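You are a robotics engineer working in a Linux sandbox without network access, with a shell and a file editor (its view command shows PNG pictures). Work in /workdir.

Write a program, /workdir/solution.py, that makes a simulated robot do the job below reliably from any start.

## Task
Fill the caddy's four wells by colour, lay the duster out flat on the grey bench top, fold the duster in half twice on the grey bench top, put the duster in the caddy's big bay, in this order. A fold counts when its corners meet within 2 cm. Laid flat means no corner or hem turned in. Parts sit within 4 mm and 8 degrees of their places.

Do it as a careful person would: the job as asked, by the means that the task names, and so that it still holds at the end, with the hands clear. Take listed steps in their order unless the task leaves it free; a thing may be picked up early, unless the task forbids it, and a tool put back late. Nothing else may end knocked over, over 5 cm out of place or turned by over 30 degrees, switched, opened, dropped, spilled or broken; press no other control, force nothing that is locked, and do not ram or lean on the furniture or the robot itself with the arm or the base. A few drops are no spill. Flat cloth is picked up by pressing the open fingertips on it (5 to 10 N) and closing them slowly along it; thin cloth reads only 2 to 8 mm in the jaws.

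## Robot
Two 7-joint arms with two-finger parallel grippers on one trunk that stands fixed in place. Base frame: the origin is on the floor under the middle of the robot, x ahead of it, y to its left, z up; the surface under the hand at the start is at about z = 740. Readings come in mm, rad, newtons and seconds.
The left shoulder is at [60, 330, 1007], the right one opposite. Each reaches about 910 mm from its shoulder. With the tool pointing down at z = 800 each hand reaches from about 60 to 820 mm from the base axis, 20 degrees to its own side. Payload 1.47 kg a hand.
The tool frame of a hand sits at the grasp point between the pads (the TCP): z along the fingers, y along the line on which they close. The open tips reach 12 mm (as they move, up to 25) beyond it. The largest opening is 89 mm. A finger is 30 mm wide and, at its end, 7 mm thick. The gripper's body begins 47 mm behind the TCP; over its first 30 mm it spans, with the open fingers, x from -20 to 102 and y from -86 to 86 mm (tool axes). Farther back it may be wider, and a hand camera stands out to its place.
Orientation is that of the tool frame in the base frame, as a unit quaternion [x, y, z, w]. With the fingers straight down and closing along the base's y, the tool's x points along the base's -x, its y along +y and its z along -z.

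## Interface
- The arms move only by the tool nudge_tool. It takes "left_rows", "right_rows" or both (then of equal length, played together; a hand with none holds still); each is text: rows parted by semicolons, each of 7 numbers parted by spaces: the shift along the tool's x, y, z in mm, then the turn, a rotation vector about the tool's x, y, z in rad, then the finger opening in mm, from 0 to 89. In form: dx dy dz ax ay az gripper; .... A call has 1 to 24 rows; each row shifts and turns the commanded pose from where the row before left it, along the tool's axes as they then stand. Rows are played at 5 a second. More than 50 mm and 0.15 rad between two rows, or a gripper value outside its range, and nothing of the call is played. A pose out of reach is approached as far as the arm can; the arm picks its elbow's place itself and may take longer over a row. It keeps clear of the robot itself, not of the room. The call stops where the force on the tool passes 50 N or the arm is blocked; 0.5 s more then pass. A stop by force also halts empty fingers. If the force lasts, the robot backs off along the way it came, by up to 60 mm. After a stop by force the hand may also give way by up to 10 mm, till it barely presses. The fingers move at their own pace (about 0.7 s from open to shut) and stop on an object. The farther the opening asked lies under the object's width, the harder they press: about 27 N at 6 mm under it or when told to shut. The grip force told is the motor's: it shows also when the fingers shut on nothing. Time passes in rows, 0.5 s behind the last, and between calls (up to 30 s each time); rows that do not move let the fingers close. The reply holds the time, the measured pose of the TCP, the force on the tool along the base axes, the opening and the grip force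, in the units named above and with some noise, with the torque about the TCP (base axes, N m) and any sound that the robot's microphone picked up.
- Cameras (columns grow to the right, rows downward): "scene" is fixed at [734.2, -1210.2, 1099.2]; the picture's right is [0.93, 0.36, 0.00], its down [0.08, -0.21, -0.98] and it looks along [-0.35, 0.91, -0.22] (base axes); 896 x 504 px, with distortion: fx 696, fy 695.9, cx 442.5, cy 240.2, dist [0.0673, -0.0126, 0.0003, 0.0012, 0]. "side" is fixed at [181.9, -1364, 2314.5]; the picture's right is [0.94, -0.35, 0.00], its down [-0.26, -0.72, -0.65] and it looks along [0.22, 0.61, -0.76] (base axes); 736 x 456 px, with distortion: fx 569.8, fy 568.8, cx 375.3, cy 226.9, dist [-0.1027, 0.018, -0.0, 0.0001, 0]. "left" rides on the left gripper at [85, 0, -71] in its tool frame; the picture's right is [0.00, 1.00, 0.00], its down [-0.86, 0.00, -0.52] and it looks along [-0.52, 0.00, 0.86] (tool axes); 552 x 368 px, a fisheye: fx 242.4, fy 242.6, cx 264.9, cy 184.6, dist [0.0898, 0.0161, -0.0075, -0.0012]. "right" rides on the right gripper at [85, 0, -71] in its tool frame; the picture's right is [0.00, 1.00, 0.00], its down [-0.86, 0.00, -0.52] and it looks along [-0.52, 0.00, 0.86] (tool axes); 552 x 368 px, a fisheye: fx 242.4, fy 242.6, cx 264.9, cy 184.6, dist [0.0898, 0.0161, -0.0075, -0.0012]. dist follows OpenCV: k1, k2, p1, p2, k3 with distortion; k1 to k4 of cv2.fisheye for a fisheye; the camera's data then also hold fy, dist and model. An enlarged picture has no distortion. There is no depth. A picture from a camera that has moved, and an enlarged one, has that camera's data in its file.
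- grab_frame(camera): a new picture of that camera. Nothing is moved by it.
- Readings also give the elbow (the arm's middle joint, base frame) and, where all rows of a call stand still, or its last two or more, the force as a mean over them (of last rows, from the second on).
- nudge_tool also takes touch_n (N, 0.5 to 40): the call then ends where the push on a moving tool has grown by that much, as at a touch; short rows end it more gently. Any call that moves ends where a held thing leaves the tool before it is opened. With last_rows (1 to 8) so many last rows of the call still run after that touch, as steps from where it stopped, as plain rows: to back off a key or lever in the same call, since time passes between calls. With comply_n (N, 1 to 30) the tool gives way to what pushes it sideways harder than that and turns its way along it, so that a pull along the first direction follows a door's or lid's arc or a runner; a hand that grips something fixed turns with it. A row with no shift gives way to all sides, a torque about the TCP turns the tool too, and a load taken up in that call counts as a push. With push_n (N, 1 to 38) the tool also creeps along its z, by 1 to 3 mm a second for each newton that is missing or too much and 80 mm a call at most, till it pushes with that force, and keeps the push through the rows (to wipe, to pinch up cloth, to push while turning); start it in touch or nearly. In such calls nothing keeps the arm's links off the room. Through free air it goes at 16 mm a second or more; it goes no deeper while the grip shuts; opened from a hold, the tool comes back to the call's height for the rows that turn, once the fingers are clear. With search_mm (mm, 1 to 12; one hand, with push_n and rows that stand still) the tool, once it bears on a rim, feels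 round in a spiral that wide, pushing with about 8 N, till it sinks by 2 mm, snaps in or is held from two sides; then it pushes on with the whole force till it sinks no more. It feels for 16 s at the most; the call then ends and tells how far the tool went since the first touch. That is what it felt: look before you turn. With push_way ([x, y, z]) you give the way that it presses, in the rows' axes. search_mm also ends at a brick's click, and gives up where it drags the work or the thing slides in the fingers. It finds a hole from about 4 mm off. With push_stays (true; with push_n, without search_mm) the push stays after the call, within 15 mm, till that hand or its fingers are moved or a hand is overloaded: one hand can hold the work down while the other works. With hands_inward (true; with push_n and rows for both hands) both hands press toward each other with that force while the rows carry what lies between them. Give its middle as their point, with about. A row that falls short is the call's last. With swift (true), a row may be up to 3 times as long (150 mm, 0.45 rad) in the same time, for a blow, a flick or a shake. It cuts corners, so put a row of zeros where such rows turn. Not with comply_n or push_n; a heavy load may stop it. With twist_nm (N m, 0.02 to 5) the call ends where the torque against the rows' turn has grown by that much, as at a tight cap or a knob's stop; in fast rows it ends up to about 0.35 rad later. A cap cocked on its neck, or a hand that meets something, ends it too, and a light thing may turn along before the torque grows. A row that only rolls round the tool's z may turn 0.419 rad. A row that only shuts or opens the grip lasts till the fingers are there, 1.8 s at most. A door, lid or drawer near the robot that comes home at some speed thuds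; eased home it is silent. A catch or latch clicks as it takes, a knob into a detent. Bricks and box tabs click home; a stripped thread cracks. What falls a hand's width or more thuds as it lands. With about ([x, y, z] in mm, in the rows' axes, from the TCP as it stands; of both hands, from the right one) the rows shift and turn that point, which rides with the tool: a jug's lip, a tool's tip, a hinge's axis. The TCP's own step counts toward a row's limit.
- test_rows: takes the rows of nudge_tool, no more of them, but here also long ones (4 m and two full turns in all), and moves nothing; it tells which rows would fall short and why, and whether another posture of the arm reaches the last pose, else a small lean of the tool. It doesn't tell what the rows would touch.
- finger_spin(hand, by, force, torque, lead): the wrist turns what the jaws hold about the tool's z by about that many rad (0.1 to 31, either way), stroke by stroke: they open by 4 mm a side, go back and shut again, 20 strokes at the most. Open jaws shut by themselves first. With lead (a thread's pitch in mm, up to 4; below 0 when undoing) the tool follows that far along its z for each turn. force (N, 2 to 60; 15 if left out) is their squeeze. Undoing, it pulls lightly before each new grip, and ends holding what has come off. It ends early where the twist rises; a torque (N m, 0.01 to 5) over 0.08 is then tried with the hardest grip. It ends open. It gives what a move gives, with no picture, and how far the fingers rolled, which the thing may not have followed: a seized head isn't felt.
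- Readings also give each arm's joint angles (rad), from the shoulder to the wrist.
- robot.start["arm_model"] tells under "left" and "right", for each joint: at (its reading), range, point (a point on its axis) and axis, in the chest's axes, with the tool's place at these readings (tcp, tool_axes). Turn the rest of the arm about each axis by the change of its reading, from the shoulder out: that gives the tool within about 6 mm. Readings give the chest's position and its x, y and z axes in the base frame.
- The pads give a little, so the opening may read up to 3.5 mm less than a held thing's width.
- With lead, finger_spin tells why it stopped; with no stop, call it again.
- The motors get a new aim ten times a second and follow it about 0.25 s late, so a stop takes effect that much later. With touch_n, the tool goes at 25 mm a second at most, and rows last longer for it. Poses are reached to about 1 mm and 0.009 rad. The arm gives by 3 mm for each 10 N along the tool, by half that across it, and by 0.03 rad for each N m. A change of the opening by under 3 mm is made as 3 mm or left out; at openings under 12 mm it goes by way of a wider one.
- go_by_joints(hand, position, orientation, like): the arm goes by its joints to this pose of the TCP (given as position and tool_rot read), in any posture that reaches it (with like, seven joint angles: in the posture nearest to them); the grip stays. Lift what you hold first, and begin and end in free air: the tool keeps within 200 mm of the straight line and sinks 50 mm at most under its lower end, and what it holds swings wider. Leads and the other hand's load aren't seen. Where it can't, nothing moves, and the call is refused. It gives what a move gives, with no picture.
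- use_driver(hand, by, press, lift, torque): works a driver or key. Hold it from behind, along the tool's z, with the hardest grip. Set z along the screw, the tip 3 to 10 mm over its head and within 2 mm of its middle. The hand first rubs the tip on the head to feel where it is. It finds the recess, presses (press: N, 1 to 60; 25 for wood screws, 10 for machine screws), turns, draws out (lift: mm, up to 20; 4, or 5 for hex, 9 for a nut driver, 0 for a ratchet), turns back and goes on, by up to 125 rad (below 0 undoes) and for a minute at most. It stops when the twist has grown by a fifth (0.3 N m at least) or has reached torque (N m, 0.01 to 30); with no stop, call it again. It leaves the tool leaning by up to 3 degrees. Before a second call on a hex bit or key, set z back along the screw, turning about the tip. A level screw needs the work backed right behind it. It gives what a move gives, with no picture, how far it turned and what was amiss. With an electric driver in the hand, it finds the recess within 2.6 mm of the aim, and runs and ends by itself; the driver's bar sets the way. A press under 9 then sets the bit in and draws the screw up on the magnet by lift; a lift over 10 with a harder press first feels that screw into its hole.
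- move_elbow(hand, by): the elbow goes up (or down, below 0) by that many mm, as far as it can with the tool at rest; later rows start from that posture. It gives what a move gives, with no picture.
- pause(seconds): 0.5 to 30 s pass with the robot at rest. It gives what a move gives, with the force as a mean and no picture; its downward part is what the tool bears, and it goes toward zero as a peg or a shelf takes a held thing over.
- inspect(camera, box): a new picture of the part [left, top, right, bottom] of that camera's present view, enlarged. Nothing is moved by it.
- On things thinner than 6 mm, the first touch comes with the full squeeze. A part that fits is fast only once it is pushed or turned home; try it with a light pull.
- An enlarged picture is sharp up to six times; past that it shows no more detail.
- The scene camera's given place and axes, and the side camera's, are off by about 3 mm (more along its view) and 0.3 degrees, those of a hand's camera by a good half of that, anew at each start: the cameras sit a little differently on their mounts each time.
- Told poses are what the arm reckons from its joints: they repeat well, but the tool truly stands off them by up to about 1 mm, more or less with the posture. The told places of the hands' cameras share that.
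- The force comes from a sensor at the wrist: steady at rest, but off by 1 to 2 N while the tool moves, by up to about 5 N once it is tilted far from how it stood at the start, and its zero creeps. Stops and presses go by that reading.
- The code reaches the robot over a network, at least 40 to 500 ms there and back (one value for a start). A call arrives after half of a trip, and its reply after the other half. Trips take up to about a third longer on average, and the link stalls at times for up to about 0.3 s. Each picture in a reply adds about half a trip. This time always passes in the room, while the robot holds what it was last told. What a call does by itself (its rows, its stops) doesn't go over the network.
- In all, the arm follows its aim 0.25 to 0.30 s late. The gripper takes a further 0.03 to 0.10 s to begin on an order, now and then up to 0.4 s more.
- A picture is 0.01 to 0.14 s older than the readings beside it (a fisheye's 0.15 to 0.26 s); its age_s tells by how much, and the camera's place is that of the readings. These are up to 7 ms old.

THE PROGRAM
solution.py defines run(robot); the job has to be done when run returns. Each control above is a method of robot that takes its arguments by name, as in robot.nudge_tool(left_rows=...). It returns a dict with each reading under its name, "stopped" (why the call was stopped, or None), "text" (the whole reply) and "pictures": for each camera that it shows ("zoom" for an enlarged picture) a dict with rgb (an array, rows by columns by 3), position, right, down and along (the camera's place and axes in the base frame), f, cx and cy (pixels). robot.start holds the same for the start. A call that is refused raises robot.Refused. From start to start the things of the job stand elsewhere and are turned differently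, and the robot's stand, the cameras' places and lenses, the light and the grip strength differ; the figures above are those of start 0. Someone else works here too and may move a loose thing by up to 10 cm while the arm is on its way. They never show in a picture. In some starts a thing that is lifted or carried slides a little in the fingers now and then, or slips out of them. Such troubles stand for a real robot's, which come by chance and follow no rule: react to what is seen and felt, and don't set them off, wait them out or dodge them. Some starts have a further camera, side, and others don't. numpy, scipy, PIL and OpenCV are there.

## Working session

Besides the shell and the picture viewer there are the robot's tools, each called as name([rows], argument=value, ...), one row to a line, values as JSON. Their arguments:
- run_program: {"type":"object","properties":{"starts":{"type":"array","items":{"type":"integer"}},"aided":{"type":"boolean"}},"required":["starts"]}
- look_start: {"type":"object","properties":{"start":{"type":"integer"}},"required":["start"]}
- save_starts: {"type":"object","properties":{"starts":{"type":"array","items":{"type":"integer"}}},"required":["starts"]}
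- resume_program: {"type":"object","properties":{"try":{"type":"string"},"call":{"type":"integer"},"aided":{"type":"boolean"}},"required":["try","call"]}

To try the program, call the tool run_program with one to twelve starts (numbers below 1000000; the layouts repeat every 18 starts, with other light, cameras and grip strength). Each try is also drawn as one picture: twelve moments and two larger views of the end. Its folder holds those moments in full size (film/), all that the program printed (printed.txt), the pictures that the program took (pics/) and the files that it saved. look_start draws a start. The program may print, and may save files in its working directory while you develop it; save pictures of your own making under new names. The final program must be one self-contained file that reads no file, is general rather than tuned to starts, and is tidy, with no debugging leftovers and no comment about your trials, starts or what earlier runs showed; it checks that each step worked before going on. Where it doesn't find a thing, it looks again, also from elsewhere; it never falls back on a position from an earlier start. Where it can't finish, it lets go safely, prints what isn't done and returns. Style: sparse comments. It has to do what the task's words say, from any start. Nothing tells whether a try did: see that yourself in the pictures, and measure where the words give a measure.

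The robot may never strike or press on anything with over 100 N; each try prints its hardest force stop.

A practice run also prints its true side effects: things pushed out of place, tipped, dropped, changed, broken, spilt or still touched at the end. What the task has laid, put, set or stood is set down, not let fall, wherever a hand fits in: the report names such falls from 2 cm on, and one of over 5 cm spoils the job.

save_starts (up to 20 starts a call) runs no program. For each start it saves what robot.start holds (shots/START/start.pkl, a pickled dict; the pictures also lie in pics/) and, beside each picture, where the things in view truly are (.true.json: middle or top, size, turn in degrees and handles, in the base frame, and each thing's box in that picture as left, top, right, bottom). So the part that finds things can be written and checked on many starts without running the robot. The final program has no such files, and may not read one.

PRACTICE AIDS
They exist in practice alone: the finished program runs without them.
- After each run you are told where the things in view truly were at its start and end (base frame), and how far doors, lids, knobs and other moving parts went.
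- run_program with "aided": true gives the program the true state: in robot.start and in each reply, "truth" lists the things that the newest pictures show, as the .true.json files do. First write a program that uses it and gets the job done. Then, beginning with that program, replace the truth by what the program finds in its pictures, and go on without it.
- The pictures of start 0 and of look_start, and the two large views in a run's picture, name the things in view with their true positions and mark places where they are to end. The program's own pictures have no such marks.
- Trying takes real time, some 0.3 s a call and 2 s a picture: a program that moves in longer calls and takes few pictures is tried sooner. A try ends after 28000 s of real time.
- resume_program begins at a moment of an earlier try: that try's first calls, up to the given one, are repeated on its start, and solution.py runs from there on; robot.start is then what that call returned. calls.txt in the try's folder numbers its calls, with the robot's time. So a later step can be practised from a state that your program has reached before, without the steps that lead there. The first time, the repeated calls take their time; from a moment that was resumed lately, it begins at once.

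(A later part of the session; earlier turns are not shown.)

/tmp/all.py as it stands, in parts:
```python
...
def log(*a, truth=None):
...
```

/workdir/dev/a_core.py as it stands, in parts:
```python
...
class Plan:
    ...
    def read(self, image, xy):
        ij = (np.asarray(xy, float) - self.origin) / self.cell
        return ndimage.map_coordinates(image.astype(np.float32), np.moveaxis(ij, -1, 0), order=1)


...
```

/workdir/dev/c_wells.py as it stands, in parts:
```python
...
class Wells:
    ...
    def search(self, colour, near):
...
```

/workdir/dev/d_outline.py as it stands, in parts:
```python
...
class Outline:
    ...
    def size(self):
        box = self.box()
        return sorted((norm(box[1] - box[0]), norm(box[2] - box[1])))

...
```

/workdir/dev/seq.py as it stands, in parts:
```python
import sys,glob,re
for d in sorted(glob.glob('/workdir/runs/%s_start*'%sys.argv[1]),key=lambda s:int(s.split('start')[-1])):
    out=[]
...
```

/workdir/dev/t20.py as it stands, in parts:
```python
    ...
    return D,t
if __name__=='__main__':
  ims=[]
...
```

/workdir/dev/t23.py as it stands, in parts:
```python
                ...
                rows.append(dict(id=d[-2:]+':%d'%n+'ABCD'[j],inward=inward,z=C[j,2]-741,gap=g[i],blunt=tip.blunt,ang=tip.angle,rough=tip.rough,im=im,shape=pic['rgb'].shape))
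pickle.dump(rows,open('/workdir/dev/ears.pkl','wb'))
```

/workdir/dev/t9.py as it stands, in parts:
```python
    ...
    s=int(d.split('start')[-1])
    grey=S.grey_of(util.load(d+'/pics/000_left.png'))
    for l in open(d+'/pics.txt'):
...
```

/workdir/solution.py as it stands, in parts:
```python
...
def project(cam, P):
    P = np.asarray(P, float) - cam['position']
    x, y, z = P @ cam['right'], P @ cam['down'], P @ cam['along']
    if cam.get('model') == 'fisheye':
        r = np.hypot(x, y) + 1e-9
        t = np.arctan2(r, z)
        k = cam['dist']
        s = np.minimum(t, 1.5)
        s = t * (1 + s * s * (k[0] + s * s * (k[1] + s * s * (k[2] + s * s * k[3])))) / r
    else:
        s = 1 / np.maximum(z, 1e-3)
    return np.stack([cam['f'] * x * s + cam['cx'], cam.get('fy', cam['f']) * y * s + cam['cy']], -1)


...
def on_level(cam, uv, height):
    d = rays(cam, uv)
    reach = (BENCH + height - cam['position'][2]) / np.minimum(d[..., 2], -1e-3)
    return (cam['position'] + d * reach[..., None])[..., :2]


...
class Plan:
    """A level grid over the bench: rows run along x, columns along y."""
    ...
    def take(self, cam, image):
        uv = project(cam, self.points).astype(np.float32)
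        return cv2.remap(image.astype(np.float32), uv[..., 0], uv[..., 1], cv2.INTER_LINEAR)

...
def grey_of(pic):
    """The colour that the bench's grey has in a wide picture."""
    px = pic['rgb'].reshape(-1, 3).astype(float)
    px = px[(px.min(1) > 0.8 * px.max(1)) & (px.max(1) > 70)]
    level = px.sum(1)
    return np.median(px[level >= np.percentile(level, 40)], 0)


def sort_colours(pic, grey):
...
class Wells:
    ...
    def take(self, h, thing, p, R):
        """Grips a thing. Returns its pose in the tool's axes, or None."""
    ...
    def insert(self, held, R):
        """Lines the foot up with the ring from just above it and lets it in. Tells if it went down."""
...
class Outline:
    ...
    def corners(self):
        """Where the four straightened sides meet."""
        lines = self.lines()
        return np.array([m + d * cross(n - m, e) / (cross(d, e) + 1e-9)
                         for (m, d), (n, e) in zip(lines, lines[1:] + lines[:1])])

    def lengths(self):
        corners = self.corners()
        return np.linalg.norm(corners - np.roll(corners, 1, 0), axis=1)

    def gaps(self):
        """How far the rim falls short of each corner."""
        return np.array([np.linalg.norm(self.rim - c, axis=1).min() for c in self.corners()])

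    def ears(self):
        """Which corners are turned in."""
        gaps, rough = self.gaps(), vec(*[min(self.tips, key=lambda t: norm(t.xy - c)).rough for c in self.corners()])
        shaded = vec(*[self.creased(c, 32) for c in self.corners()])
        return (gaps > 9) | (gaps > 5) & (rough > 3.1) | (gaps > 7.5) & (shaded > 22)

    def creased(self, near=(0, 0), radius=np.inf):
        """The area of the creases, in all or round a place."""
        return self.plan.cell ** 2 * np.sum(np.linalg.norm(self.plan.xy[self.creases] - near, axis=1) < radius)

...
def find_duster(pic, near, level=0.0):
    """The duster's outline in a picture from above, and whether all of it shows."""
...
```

```bash
cd /workdir; cat > dev/sheet2.py <<'E'
import sys,glob,json,cv2,numpy as np,os
sys.path.insert(0,'/workdir')
import solution as S
def load(f):
    d=json.load(open(f[:-4]+'.json'))
    for k in ('position','right','down','along'): d[k]=np.array(d[k],float)
    d['rgb']=cv2.imread(f)[...,::-1].copy()
    return d
def run(folder,first=0,last=9999,out='/tmp/sheet.png',cols=8,px=230):
    grey=S.grey_of(load(folder+'/pics/000_left.png'))
    calls={int(l.split()[0]):float(l.split()[1]) for l in open(folder+'/calls.txt') if l[0].isdigit()}
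    tiles=[]
    for f in sorted(glob.glob(folder+'/pics/*_zoom.png'),key=lambda f:int(os.path.basename(f).split('_')[0])):
        n=int(os.path.basename(f).split('_')[0])
        if n<first or n>last: continue
        pic=S.sort_colours(load(f),grey)
        if pic['position'][2]<740+380: continue
        near=S.on_level(pic,np.array(pic['rgb'].shape[1::-1])/2,0)
        o,whole=S.find_duster(pic,near)
        if o is None: continue
        plan=S.Plan(o.middle,200,400/px,1)
        t=plan.take(pic,pic['rgb']).astype(np.uint8)[::-1,::-1,::-1].copy()[:px,:px]
        txt='%d %ds %.2f'%(n,calls.get(n,0),o.share)
        cv2.putText(t,txt,(2,12),0,0.42,(255,0,0),1)
        if o.share>0.85:
            print(txt,np.round(o.lengths()),np.round(o.gaps()),o.ears()*1,int(o.creased()),[int(o.creased(c,32)) for c in o.corners()],np.round(o.corners()).astype(int).tolist())
        tiles.append(t)
    while len(tiles)%cols: tiles.append(np.zeros_like(tiles[0]))
    cv2.imwrite(out,np.vstack([np.hstack(tiles[i:i+cols]) for i in range(0,len(tiles),cols)]))
if __name__=='__main__':
    a=sys.argv
    run('/workdir/runs/'+a[1],int(a[2]),int(a[3]),a[4],*map(int,a[5:]))
E
python3 dev/sheet2.py 064_start91 100 999 /tmp/s91.png 8 230; python3 dev/sheet2.py 064_start96 100 999 /tmp/s96.png 8 230 | cut -c1-100
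```

```text
191 420s 0.94 [283. 295. 294. 289.] [6. 3. 3. 2.] [0 0 0 0] 470 [0, 0, 0, 0] [[735, 10], [720, 305], [428, 268], [454, -20]]
351 871s 0.93 [298. 289. 280. 294.] [ 7. 22.  5.  7.] [0 1 0 0] 456 [0, 51, 0, 0] [[726, -1], [740, 288], [462, 323], [429, 31]]
357 896s 0.93 [297. 289. 281. 295.] [ 6. 24.  4.  7.] [0 1 0 0] 2 [0, 0, 0, 0] [[739, 16], [763, 304], [484, 343], [444, 51]]
508 1343s 0.92 [280. 293. 288. 293.] [ 5.  2. 32.  4.] [0 0 1 0] 1212 [0, 0, 0, 0] [[727, 0], [717, 293], [430, 266], [448, -26]]
522 1386s 0.93 [280. 293. 292. 294.] [ 5.  1. 34.  4.] [0 0 1 0] 1399 [0, 0, 0, 0] [[728, 3], [722, 295], [431, 276], [449, -17]]
535 1426s 0.95 [293. 294. 289. 293.] [ 5.  1. 32.  3.] [0 0 1 0] 717 [0, 0, 0, 0] [[724, -1], [721, 293], [432, 286], [431, -7]]
550 1474s 0.94 [291. 292. 291. 293.] [ 1.  3. 32.  5.] [0 0 1 0] 715 [0, 0, 0, 0] [[725, 8], [722, 300], [431, 287], [434, -6]]
563 1515s 0.95 [294. 293. 292. 294.] [ 2.  1. 32.  5.] [0 0 1 0] 717 [0, 0, 0, 0] [[720, 8], [723, 300], [431, 296], [427, 2]]
578 1561s 0.95 [292. 292. 291. 294.] [ 2.  2. 32.  6.] [0 0 1 0] 711 [0, 0, 0, 0] [[726, 5], [722, 297], [431, 286], [434, -8]]
592 1607s 0.95 [294. 292. 290. 294.] [ 2.  2. 31.  6.] [0 0 1 0] 693 [0, 0, 0, 0] [[721, 4], [724, 296], [434, 292], [427, -1]]
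605 1646s 0.95 [292. 293. 291. 293.] [ 3.  1. 33.  5.] [0 0 1 0] 724 [0, 0, 0, 0] [[724, 1], [726, 294], [435, 288], [433, -4]]
620 1695s 0.93 [289. 280. 293. 298.] [ 8.  2. 33.  8.] [1 0 1 0] 1838 [146, 0, 0, 0] [[723, 19], [724, 300], [431, 286], [436, -12]]
626 1712s 0.94 [292. 289. 292. 294.] [ 2.  2. 33.  4.] [0 0 1 0] 706 [0, 0, 0, 0] [[728, 11], [722, 300], [431, 286], [437, -8]]
640 1758s 0.95 [291. 293. 293. 293.] [ 2.  3. 33.  4.] [0 0 1 0] 688 [0, 0, 0, 0] [[717, 4], [727, 297], [433, 298], [426, 5]]
654 1801s 0.95 [292. 293. 292. 293.] [ 2.  2. 33.  5.] [0 0 1 0] 699 [0, 0, 0, 0] [[724, 5], [724, 298], [432, 291], [432, -2]]
668 1847s 0.95 [294. 294. 291. 292.] [ 4.  1. 33.  6.] [0 0 1 0] 693 [0, 0, 0, 0] [[723, 4], [721, 298], [429, 288], [430, -3]]
682 1889s 0.95 [295. 293. 292. 292.] [ 0.  2. 34.  5.] [0 0 1 0] 681 [0, 0, 0, 0] [[722, 6], [725, 299], [433, 296], [427, 5]]
695 1931s 0.95 [292. 293. 294. 292.] [ 1.  4. 34.  4.] [0 0 1 0] 711 [0, 0, 0, 0] [[726, 7], [724, 300], [430, 287], [434, -5]]
710 1982s 0.95 [289. 292. 294. 294.] [ 2.  2. 33.  4.] [0 0 1 0] 704 [0, 0, 0, 0] [[727, 7], [723, 298], [430, 285], [438, -9]]
723 2021s 0.94 [291. 293. 290. 294.] [ 4.  1. 32.  5.] [0 0 1 0] 641 [0, 0, 0, 0] [[721, 4], [722, 296], [431, 288], [431, -5]]
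738 2067s 0.94 [288. 291. 294. 294.] [ 1.  2. 34.  4.] [0 0 1 0] 677 [0, 0, 0, 0] [[723, 6], [721, 297], [428, 284], [436, -10]]
751 2108s 0.94 [288. 292. 294. 293.] [ 3.  2. 34.  3.] [0 0 1 0] 668 [0, 0, 0, 0] [[725, 5], [720, 297], [427, 283], [437, -11]]
765 2150s 0.94 [292. 291. 291. 293.] [ 1.  2. 33.  6.] [0 0 1 0] 663 [0, 0, 0, 0] [[723, 8], [723, 300], [432, 290], [432, -3]]
779 2195s 0.95 [289. 292. 293. 294.] [ 2.  2. 33.  3.] [0 0 1 0] 668 [0, 0, 0, 0] [[721, 3], [726, 295], [433, 291], [432, -2]]
793 0s 0.94 [291. 292. 291. 293.] [ 1.  2. 31.  6.] [0 0 1 0] 670 [0, 0, 0, 0] [[724, 6], [723, 298], [432, 286], [433, -6]]
807 0s 0.95 [292. 292. 292. 293.] [ 2.  2. 33.  4.] [0 0 1 0] 652 [0, 0, 0, 0] [[725, 6], [722, 298], [430, 288], [433, -6]]
820 0s 0.95 [292. 292. 293. 292.] [ 1.  2. 33.  5.] [0 0 1 0] 668 [0, 0, 0, 0] [[722, 6], [725, 299], [432, 293], [430, 1]]
834 0s 0.95 [292. 292. 293. 293.] [ 1.  4. 33.  4.] [0 0 1 0] 663 [0, 0, 0, 0] [[725, 6], [722, 298], [430, 285], [434, -7]]
848 0s 0.95 [295. 292. 288. 294.] [ 2.  1. 30.  6.] [0 0 1 0] 639 [0, 0, 0, 0] [[721, 4], [722, 295], [434, 292], [426, -2]]
556 1425s 0.91 [280. 294. 290. 284.] [ 5. 14.  4. 17.] [0 1 0 1] 834 [0, 6, 13, 20] [[777, -84], [79
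567 1458s 0.91 [267. 292. 298. 289.] [5. 5. 9. 7.] [0 0 1 0] 391 [0, 45, 27, 0] [[745, -121], [759, 
634 1660s 0.94 [291. 287. 291. 294.] [22.  4. 13.  6.] [1 0 1 0] 697 [126, 0, 148, 0] [[811, -60], [
646 1688s 0.93 [282. 278. 297. 296.] [6. 5. 9. 5.] [0 0 0 0] 735 [213, 4, 0, 0] [[822, -78], [839, 2
659 1723s 0.91 [277. 292. 292. 278.] [5. 9. 2. 5.] [0 0 0 0] 1993 [238, 0, 0, 27] [[784, -42], [790,
671 0s 0.93 [280. 288. 293. 290.] [1. 7. 4. 1.] [0 0 0 0] 13 [0, 4, 0, 0] [[807, -49], [813, 239], [
```

View /tmp/s91.png

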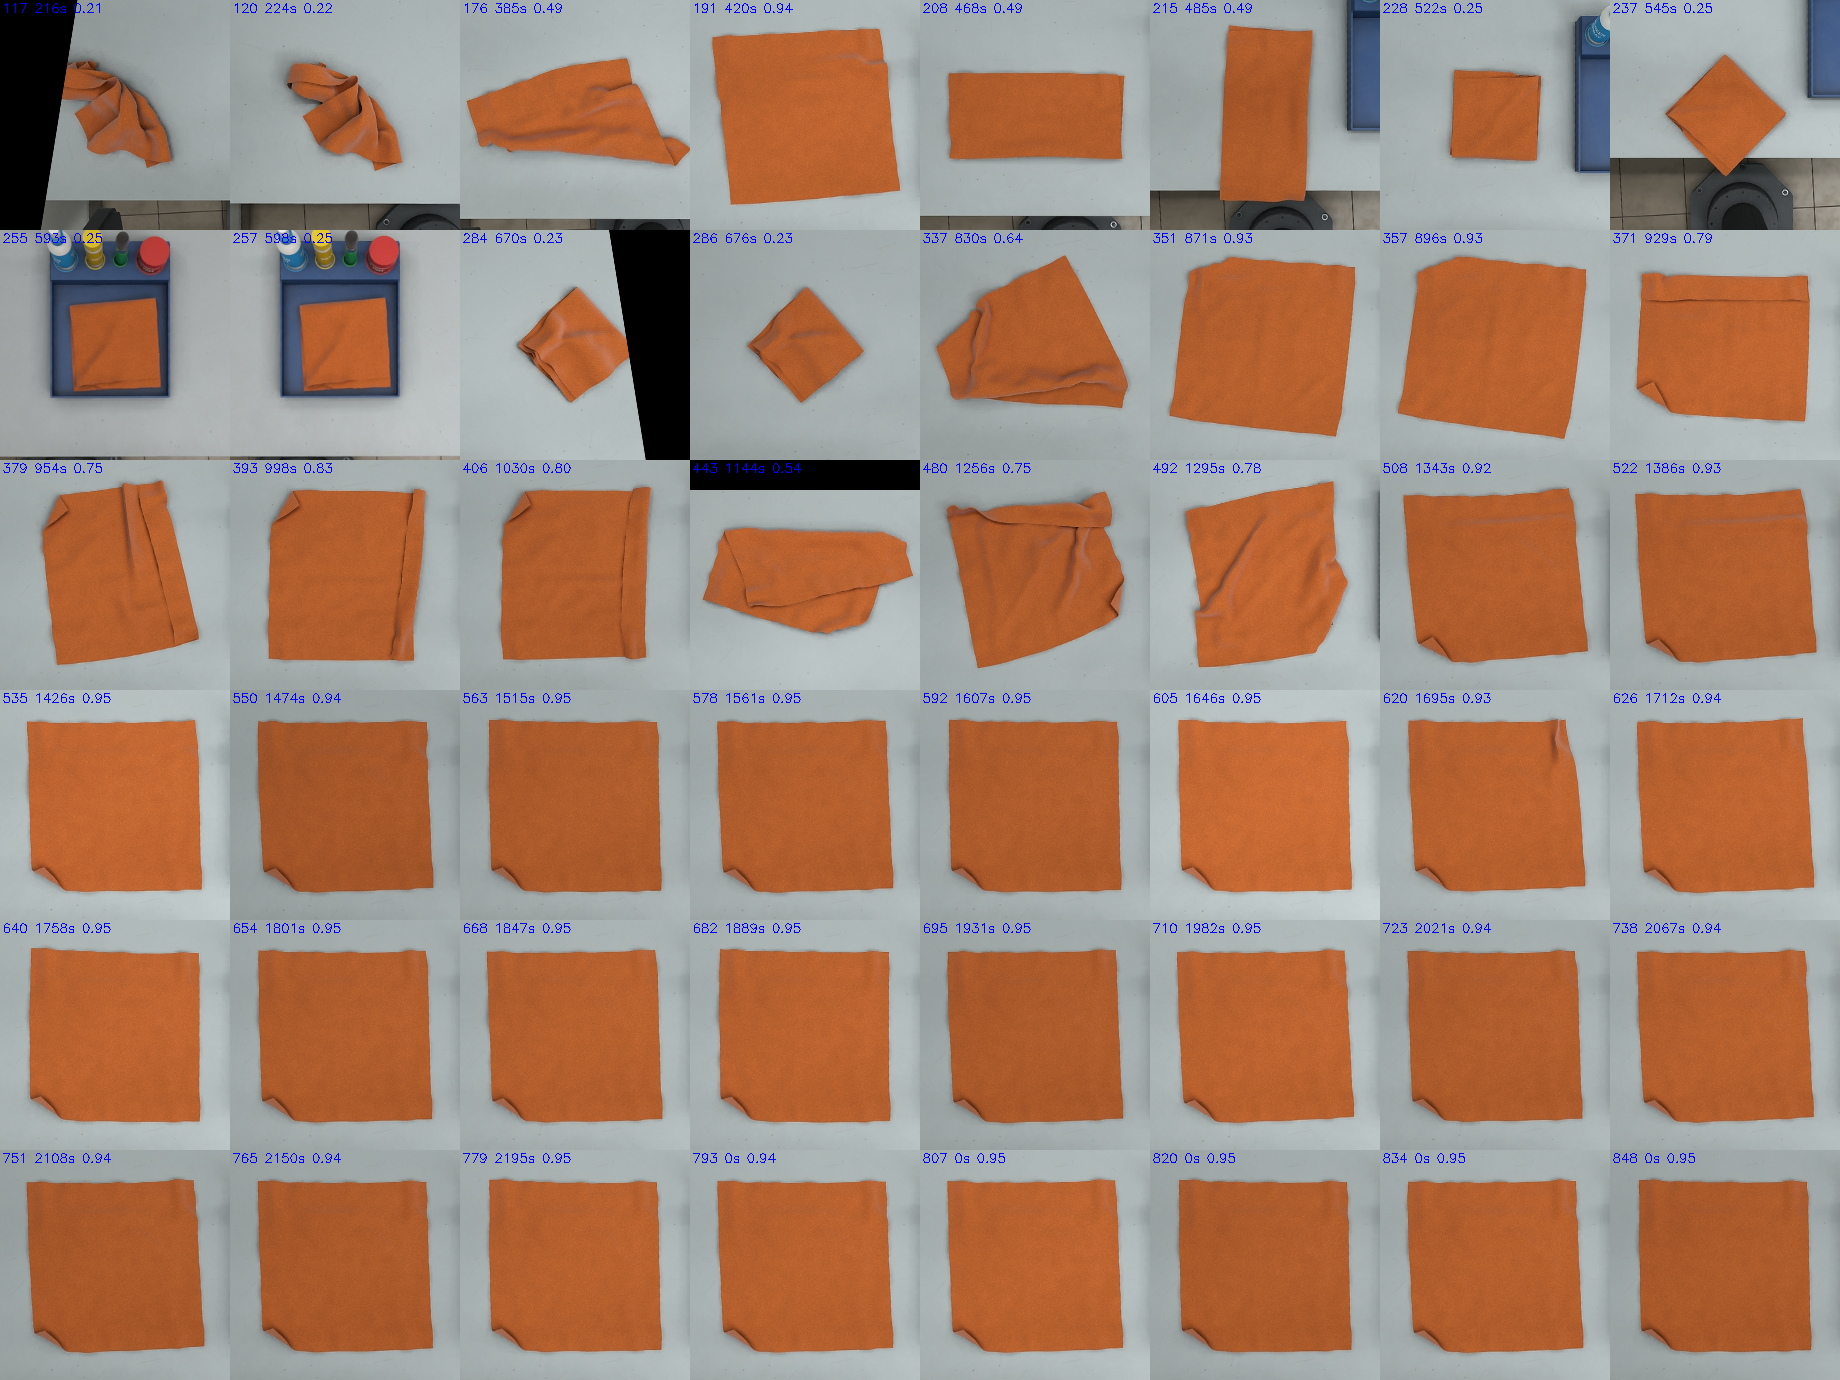

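View /tmp/s96.png

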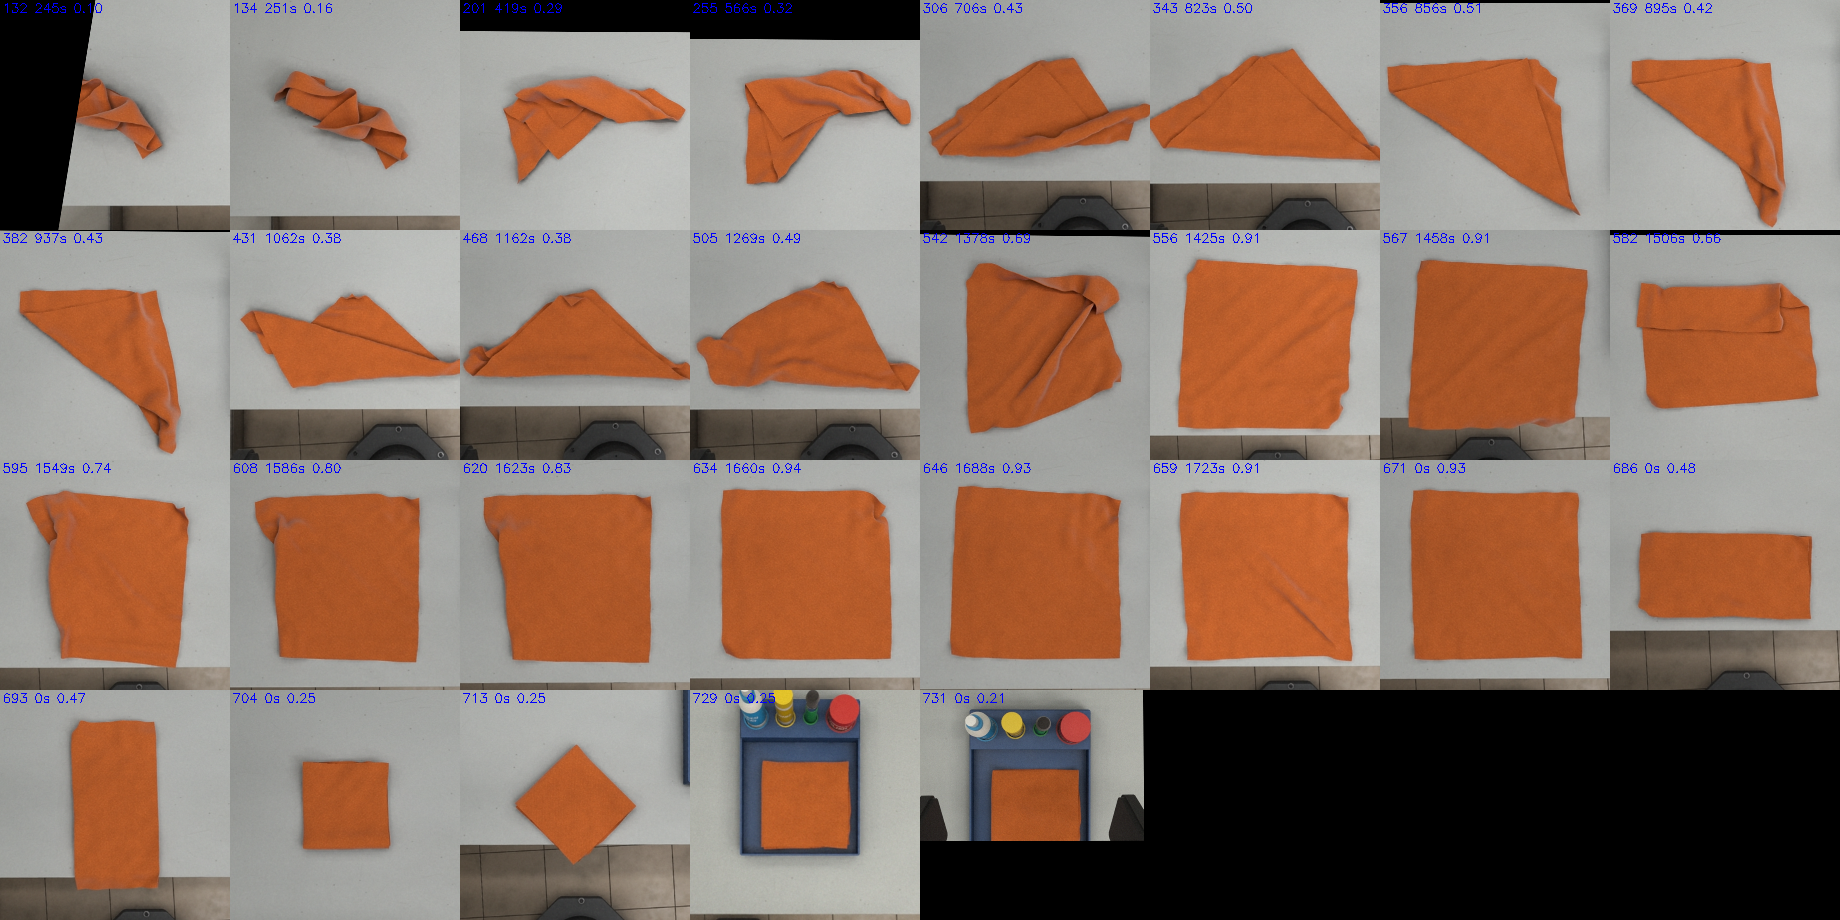

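```bash
cd /workdir; cat > dev/bay.py <<'E'
import sys,glob,os,cv2,numpy as np
sys.path.insert(0,'/workdir/dev'); sys.path.insert(0,'/workdir')
from sheet2 import load,S
tiles=[]
for folder in sorted(glob.glob('/workdir/runs/%s_start*'%sys.argv[1])):
    grey=S.grey_of(load(folder+'/pics/000_left.png'))
    row=[]
    for f in sorted(glob.glob(folder+'/pics/*_zoom.png'),key=lambda f:int(os.path.basename(f).split('_')[0])):
        n=int(os.path.basename(f).split('_')[0])
        pic=load(f)
        if n<90 or pic['position'][2]<740+390: continue
        pic=S.sort_colours(pic,grey)
        near=S.on_level(pic,np.array(pic['rgb'].shape[1::-1])/2,0)
        o,whole=S.find_duster(pic,near,3.5*(near[1]<-150))
        if o is None or not whole: continue
        short,long=o.size(); filled=o.share*9e4/short/long
        if filled>0.88 and 0.22<o.share<0.3:
            print(folder[-7:],n,np.round(o.middle),'%.1f %.1f %.3f %d'%(short,long,filled,o.creased()))
            plan=S.Plan(o.middle,115,230/300,4)
            t=plan.take(pic,pic['rgb']).astype(np.uint8)[::-1,::-1,::-1].copy()[:300,:300]
            cv2.putText(t,'%s %d'%(folder[-3:],n),(2,14),0,0.5,(255,0,0),1); tiles.append(t)
cols=6
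while len(tiles)%cols: tiles.append(np.zeros_like(tiles[0]))
cv2.imwrite('/tmp/bay.png',np.vstack([np.hstack(tiles[i:i+cols]) for i in range(0,len(tiles),cols)]))
E
python3 dev/bay.py 064
```

```text
start87 273 [641. 113.] 150.9 152.0 0.976 2639
start87 275 [640. 113.] 151.7 152.2 0.973 2724
start87 414 [637. 104.] 150.8 151.5 0.986 0
start87 422 [510.  16.] 150.6 153.0 0.982 0
start87 439 [ 633. -333.] 150.9 152.8 0.981 0
start88 248 [499.  26.] 151.7 152.4 0.974 0
start88 258 [364.  11.] 152.0 152.2 0.974 38
start88 276 [ 485. -339.] 152.0 154.0 0.954 54
start89 260 [579.  77.] 147.1 148.4 0.994 0
start89 269 [451.   9.] 147.4 148.5 0.991 254
start89 286 [ 579. -288.] 149.5 150.5 0.979 31
start90 282 [479.  28.] 148.4 150.1 0.987 195
start90 292 [348.  10.] 150.4 152.7 0.968 753
start90 309 [ 475. -385.] 150.0 150.0 0.988 542
start91 228 [536.  64.] 151.4 151.6 0.977 488
start91 237 [408.  69.] 151.7 152.7 0.976 897
start91 255 [ 530. -183.] 150.0 152.1 0.981 1570
start91 257 [ 529. -184.] 149.7 153.4 0.975 1523
start91 286 [582. 235.] 144.7 149.2 0.958 2405
start92 293 [483.  30.] 150.1 150.4 0.981 256
start92 302 [352.  15.] 151.4 153.7 0.968 679
start92 320 [ 480. -234.] 148.5 150.0 0.984 803
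start93 259 [586.  83.] 151.7 151.8 0.976 99
start93 269 [456.  11.] 150.6 156.1 0.971 83
start93 285 [ 577. -330.] 151.2 153.8 0.966 258
start94 252 [586.  81.] 151.5 151.5 0.990 558
start94 262 [456.  11.] 152.3 153.2 0.982 978
start94 279 [ 578. -278.] 149.5 149.8 0.984 524
start95 329 [580.  78.] 149.7 150.0 0.990 0
start95 339 [449.  13.] 150.7 152.2 0.984 18
start95 356 [ 579. -232.] 151.9 153.0 0.990 2
start96 704 [688. 134.] 150.1 151.9 0.980 13
start96 713 [555.  16.] 150.4 152.7 0.976 101
start96 729 [ 672. -282.] 151.4 152.9 0.970 67
```

View /tmp/bay.png

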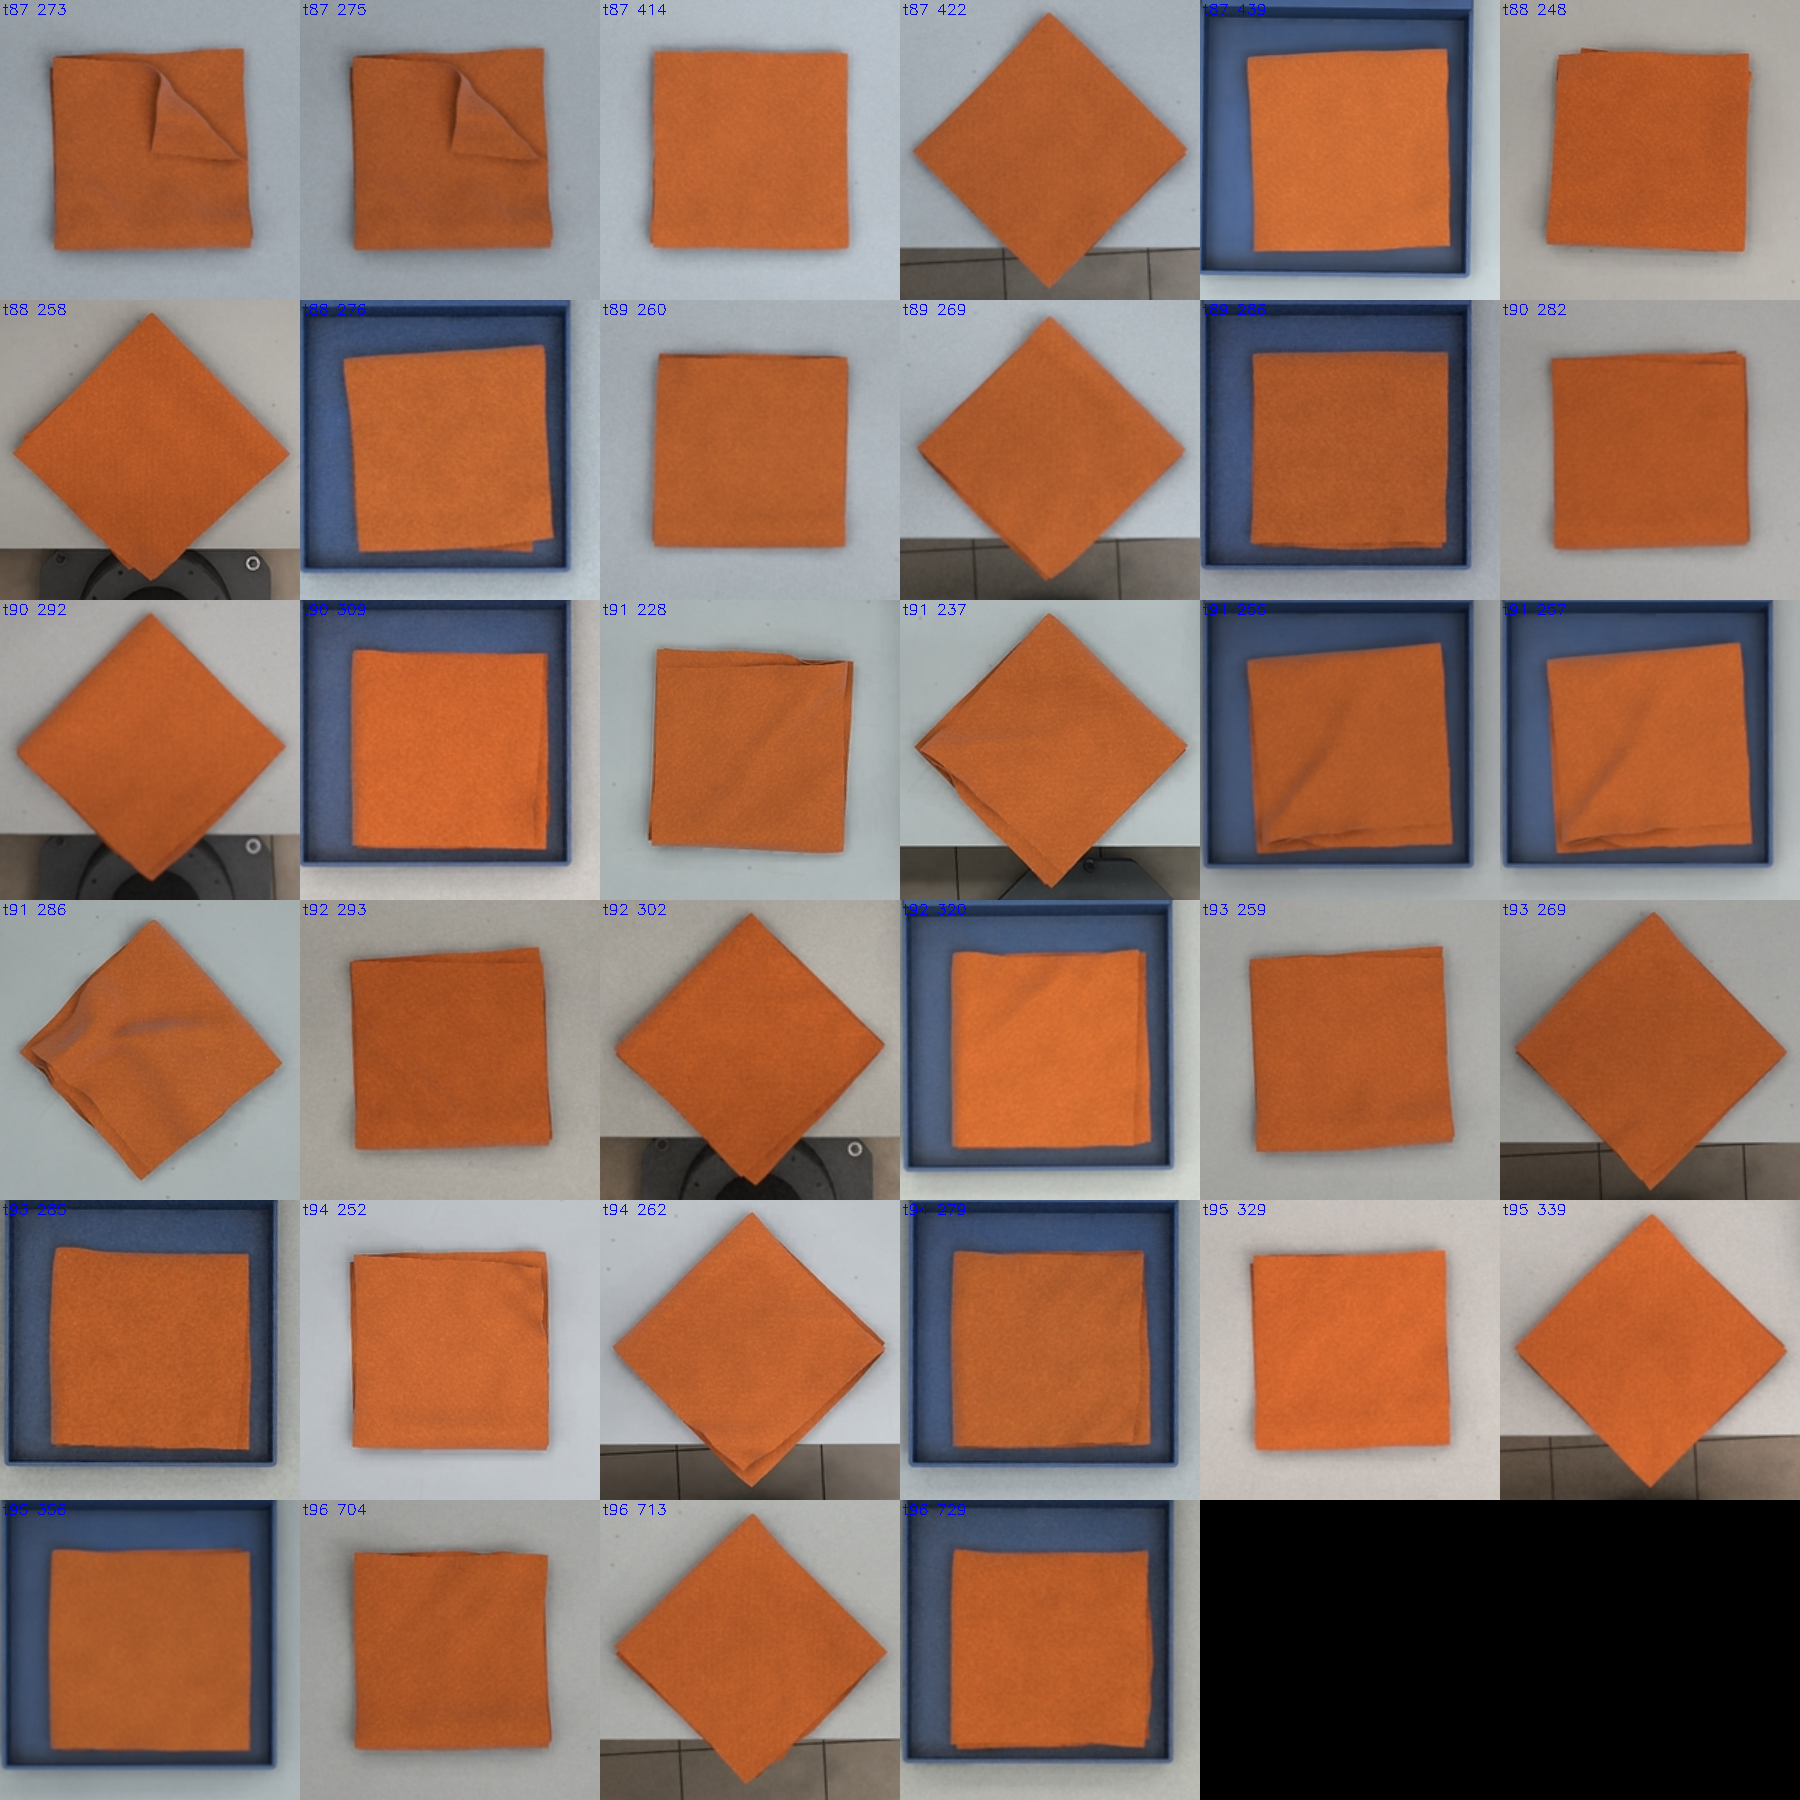

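```bash
cd /workdir/runs; grep -h "size" 063_start77/printed.txt | cut -c1-150 | head -5; python3 - <<'E'
import glob,re
rows=[]
for f in sorted(glob.glob('/workdir/runs/0[56]*_start*/printed.txt')):
    if f.split('/')[3]<'055': continue
    L=open(f).read().split('\n')
    for i,l in enumerate(L):
        m=re.search(r'size ([\d.]+) ([\d.]+) ([\d.]+) (\S+|\[.*?\]) ([\d.]+)',l)
        if m and float(m[2])<175 and float(m[3])>0.85:
            bay=any('in bay' in x for x in L[i+1:i+4])
            rows.append((f.split('/')[3],float(m[1]),float(m[2]),float(m[3]),m[4],float(m[5]),bay))
print(len(rows))
for r in rows:
    if r[6] or r[5]>900: print(*r)
E
```

```text
0
```

```bash
cd /workdir; python3 dev/sheet2.py 064_start88 190 250 /tmp/a.png 5 380 | cut -c1-100;  python3 dev/sheet2.py 064_start96 665 705 /tmp/b.png 5 380 | cut -c1-100; python3 -c "
import cv2,numpy as np
a,b=cv2.imread('/tmp/a.png'),cv2.imread('/tmp/b.png'); cv2.imwrite('/tmp/c.png',np.vstack([a,b]))"
```

```text
198 413s 0.89 [297. 283. 261. 287.] [6. 2. 8. 1.] [0 0 0 0] 4196 [0, 0, 0, 2] [[718, -34], [682, 246
213 450s 0.95 [292. 290. 291. 292.] [3. 2. 6. 2.] [0 0 0 0] 220 [0, 24, 0, 0] [[719, -58], [729, 232
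671 0s 0.93 [280. 288. 293. 290.] [1. 7. 4. 1.] [0 0 0 0] 13 [0, 4, 0, 0] [[807, -49], [813, 239], [
```

View /tmp/c.png

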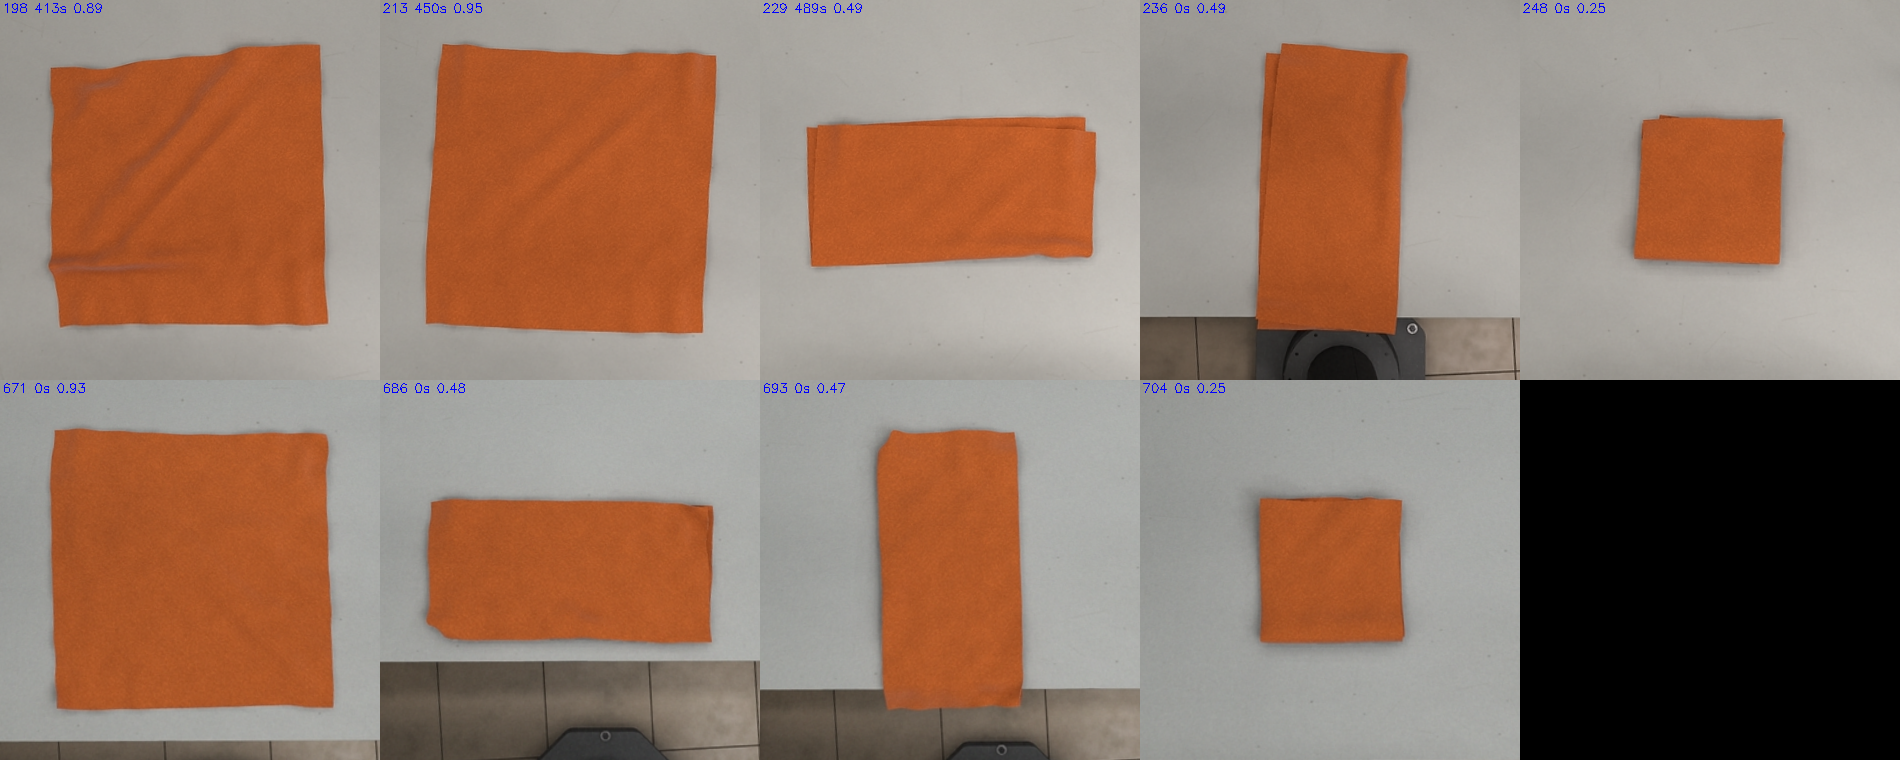

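```bash
cd /workdir/runs; ls -d 0[56]* | cut -d_ -f1 | uniq -c | tr '\n' ' '; grep -h "size" 063_start77/*.txt | cut -c1-200 | head -3; ls 063_start77 | head; cat ../dev/dbg.py | head -30
```

```text
      1 050       1 051       1 052       1 053       1 054      12 055       1 056       1 057       1 058       1 059      12 060       1 061       1 062      12 063      10 064 [251 586s 1609w] size 147.1 301.4 0.98 (6 14 283 289 297 303) 177.8 | TRUE 579,-54,741 582,235,742 581,249,741 579,-48,741 0.51
[258 604s 1651w] size 147.9 298.7 0.97 (6 14 279 285 293 299) 130.5 | TRUE 367,-1,735 652,12,742 666,14,741 373,-1,735 0.5
[269 634s 1730w] size 149.8 150.1 0.98 (7 10 10 11 11 20) 218.2 | TRUE 670,13,746 650,14,743 661,14,741 659,12,747 0.26
calls.txt
film
film.png
log.txt
pics
pics.txt
printed.txt
solution.py
v01_136.png
v02_147_air.png


import time as _time
_T0 = _time.time()
_DBG = dict(rig=None, truth={})
np.set_printoptions(precision=1, suppress=True, linewidth=200)


def fmt(v):
    if isinstance(v, (float, np.floating)):
        return '%.2f' % v if abs(v) < 10 else '%.1f' % v
    if isinstance(v, (list, tuple)):
        return '(' + ' '.join(fmt(x) for x in v) + ')'
    return str(v)


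def log(*a, truth=None):
    rig = _DBG['rig']
    a = [fmt(v) for v in a]
    t = _DBG['truth'].get(truth)
    if t:
        a += ['| TRUE', ' '.join('%d,%d,%d' % tuple(c) for c in t.get('own_corners') or [t['centre']]), t.get('lies_open') or t.get('tilt')]
    with open('log.txt', 'a') as f:
        print('[%d %.0fs %.0fw]' % (_DBG['n'], rig.now.get('time', 0) if rig else 0, _time.time() - _T0), *a, file=f)


class Spy:
    def __init__(self, robot):
        self._r = robot
        self.start, self.Refused = robot.start, robot.Refused
```

```bash
cd /workdir/runs; python3 - <<'E'
import glob,re
two=[];one=[]
for f in sorted(glob.glob('/workdir/runs/0[456]*_start*/log.txt')):
    d=f.split('/')[3]
    if d<'045': continue
    L=open(f).read().split('\n')
    for i,l in enumerate(L):
        m=re.search(r'size ([\d.]+) ([\d.]+) ([\d.]+) \((.*?)\) ([\d.]+)',l)
        if not m: continue
        sp=[int(x) for x in m[4].split()]
        bay=any('in bay' in x for x in L[i+1:i+3])
        r=(d,float(m[1]),float(m[2]),float(m[3]),sp,float(m[5]),bay)
        if float(m[2])<175 and float(m[3])>0.85: two.append(r)
        elif 270<float(m[2])<320 and float(m[1])<170: one.append(r)
print('bay', sorted((r[3],max(r[4]),int(r[5]),int(r[2])) for r in two if r[6]))
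print('creased',[(r[0],int(r[5]),max(r[4]),r[6]) for r in two if r[5]>900])
print('low filled',[(r[0],r[3],max(r[4]),int(r[2])) for r in two if r[3]<0.965 and not r[6]])
print('one',sorted((r[4][1],int(r[1]),int(r[2]),r[3]) for r in one if r[4][1]>12))
print(len(one), sorted(int(r[1]) for r in one if r[4][1]<=12)[-8:], sorted(r[3] for r in one if r[4][1]<=12)[:10])
E
for s in 76 80 85; do tail -1 063_start$s/log.txt | cut -c1-60; done;  for s in 75 77 78 79 81 82 83 84 86; do tail -1 063_start$s/log.txt | cut -c1-30; done
```

```text
bay [(0.96, 9, 173, 151), (0.97, 13, 207, 153), (0.97, 14, 524, 153), (0.97, 16, 110, 151), (0.98, 9, 60, 152), (0.98, 9, 200, 150), (0.98, 9, 299, 152), (0.98, 29, 2, 153), (0.99, 8, 310, 150), (0.99, 12, 0, 150)]
creased []
low filled []
one [(13, 147, 292, 0.96), (13, 147, 295, 0.98), (14, 147, 298, 0.97), (14, 147, 301, 0.98), (27, 148, 297, 0.98), (27, 148, 298, 0.97), (79, 169, 318, 0.84)]
25 [148, 148, 148, 148, 148, 148, 149, 149] [0.97, 0.97, 0.98, 0.98, 0.98, 0.98, 0.98, 0.98, 0.98, 0.98]
[531 1188s 3841w] SUCCESS (2 4 4 7 8 9)
[228 465s 1317w] SUCCESS (5 6 7 9 11 12)
[475 1152s 3689w] >> out of time
[461 1140s 3458w] SUCCESS (8 8
[298 711s 1961w] SUCCESS (7 7 
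[226 435s 1288w] SUCCESS (2 9 
[204 304s 491w] seated? [ 1.5 
[250 548s 1481w] SUCCESS (1 5 
[320 704s 2267w] SUCCESS (2 5 
[384 826s 2658w] SUCCESS (6 6 
[306 755s 2312w] SUCCESS (3 5 
[232 469s 1434w] SUCCESS (2 4 
```

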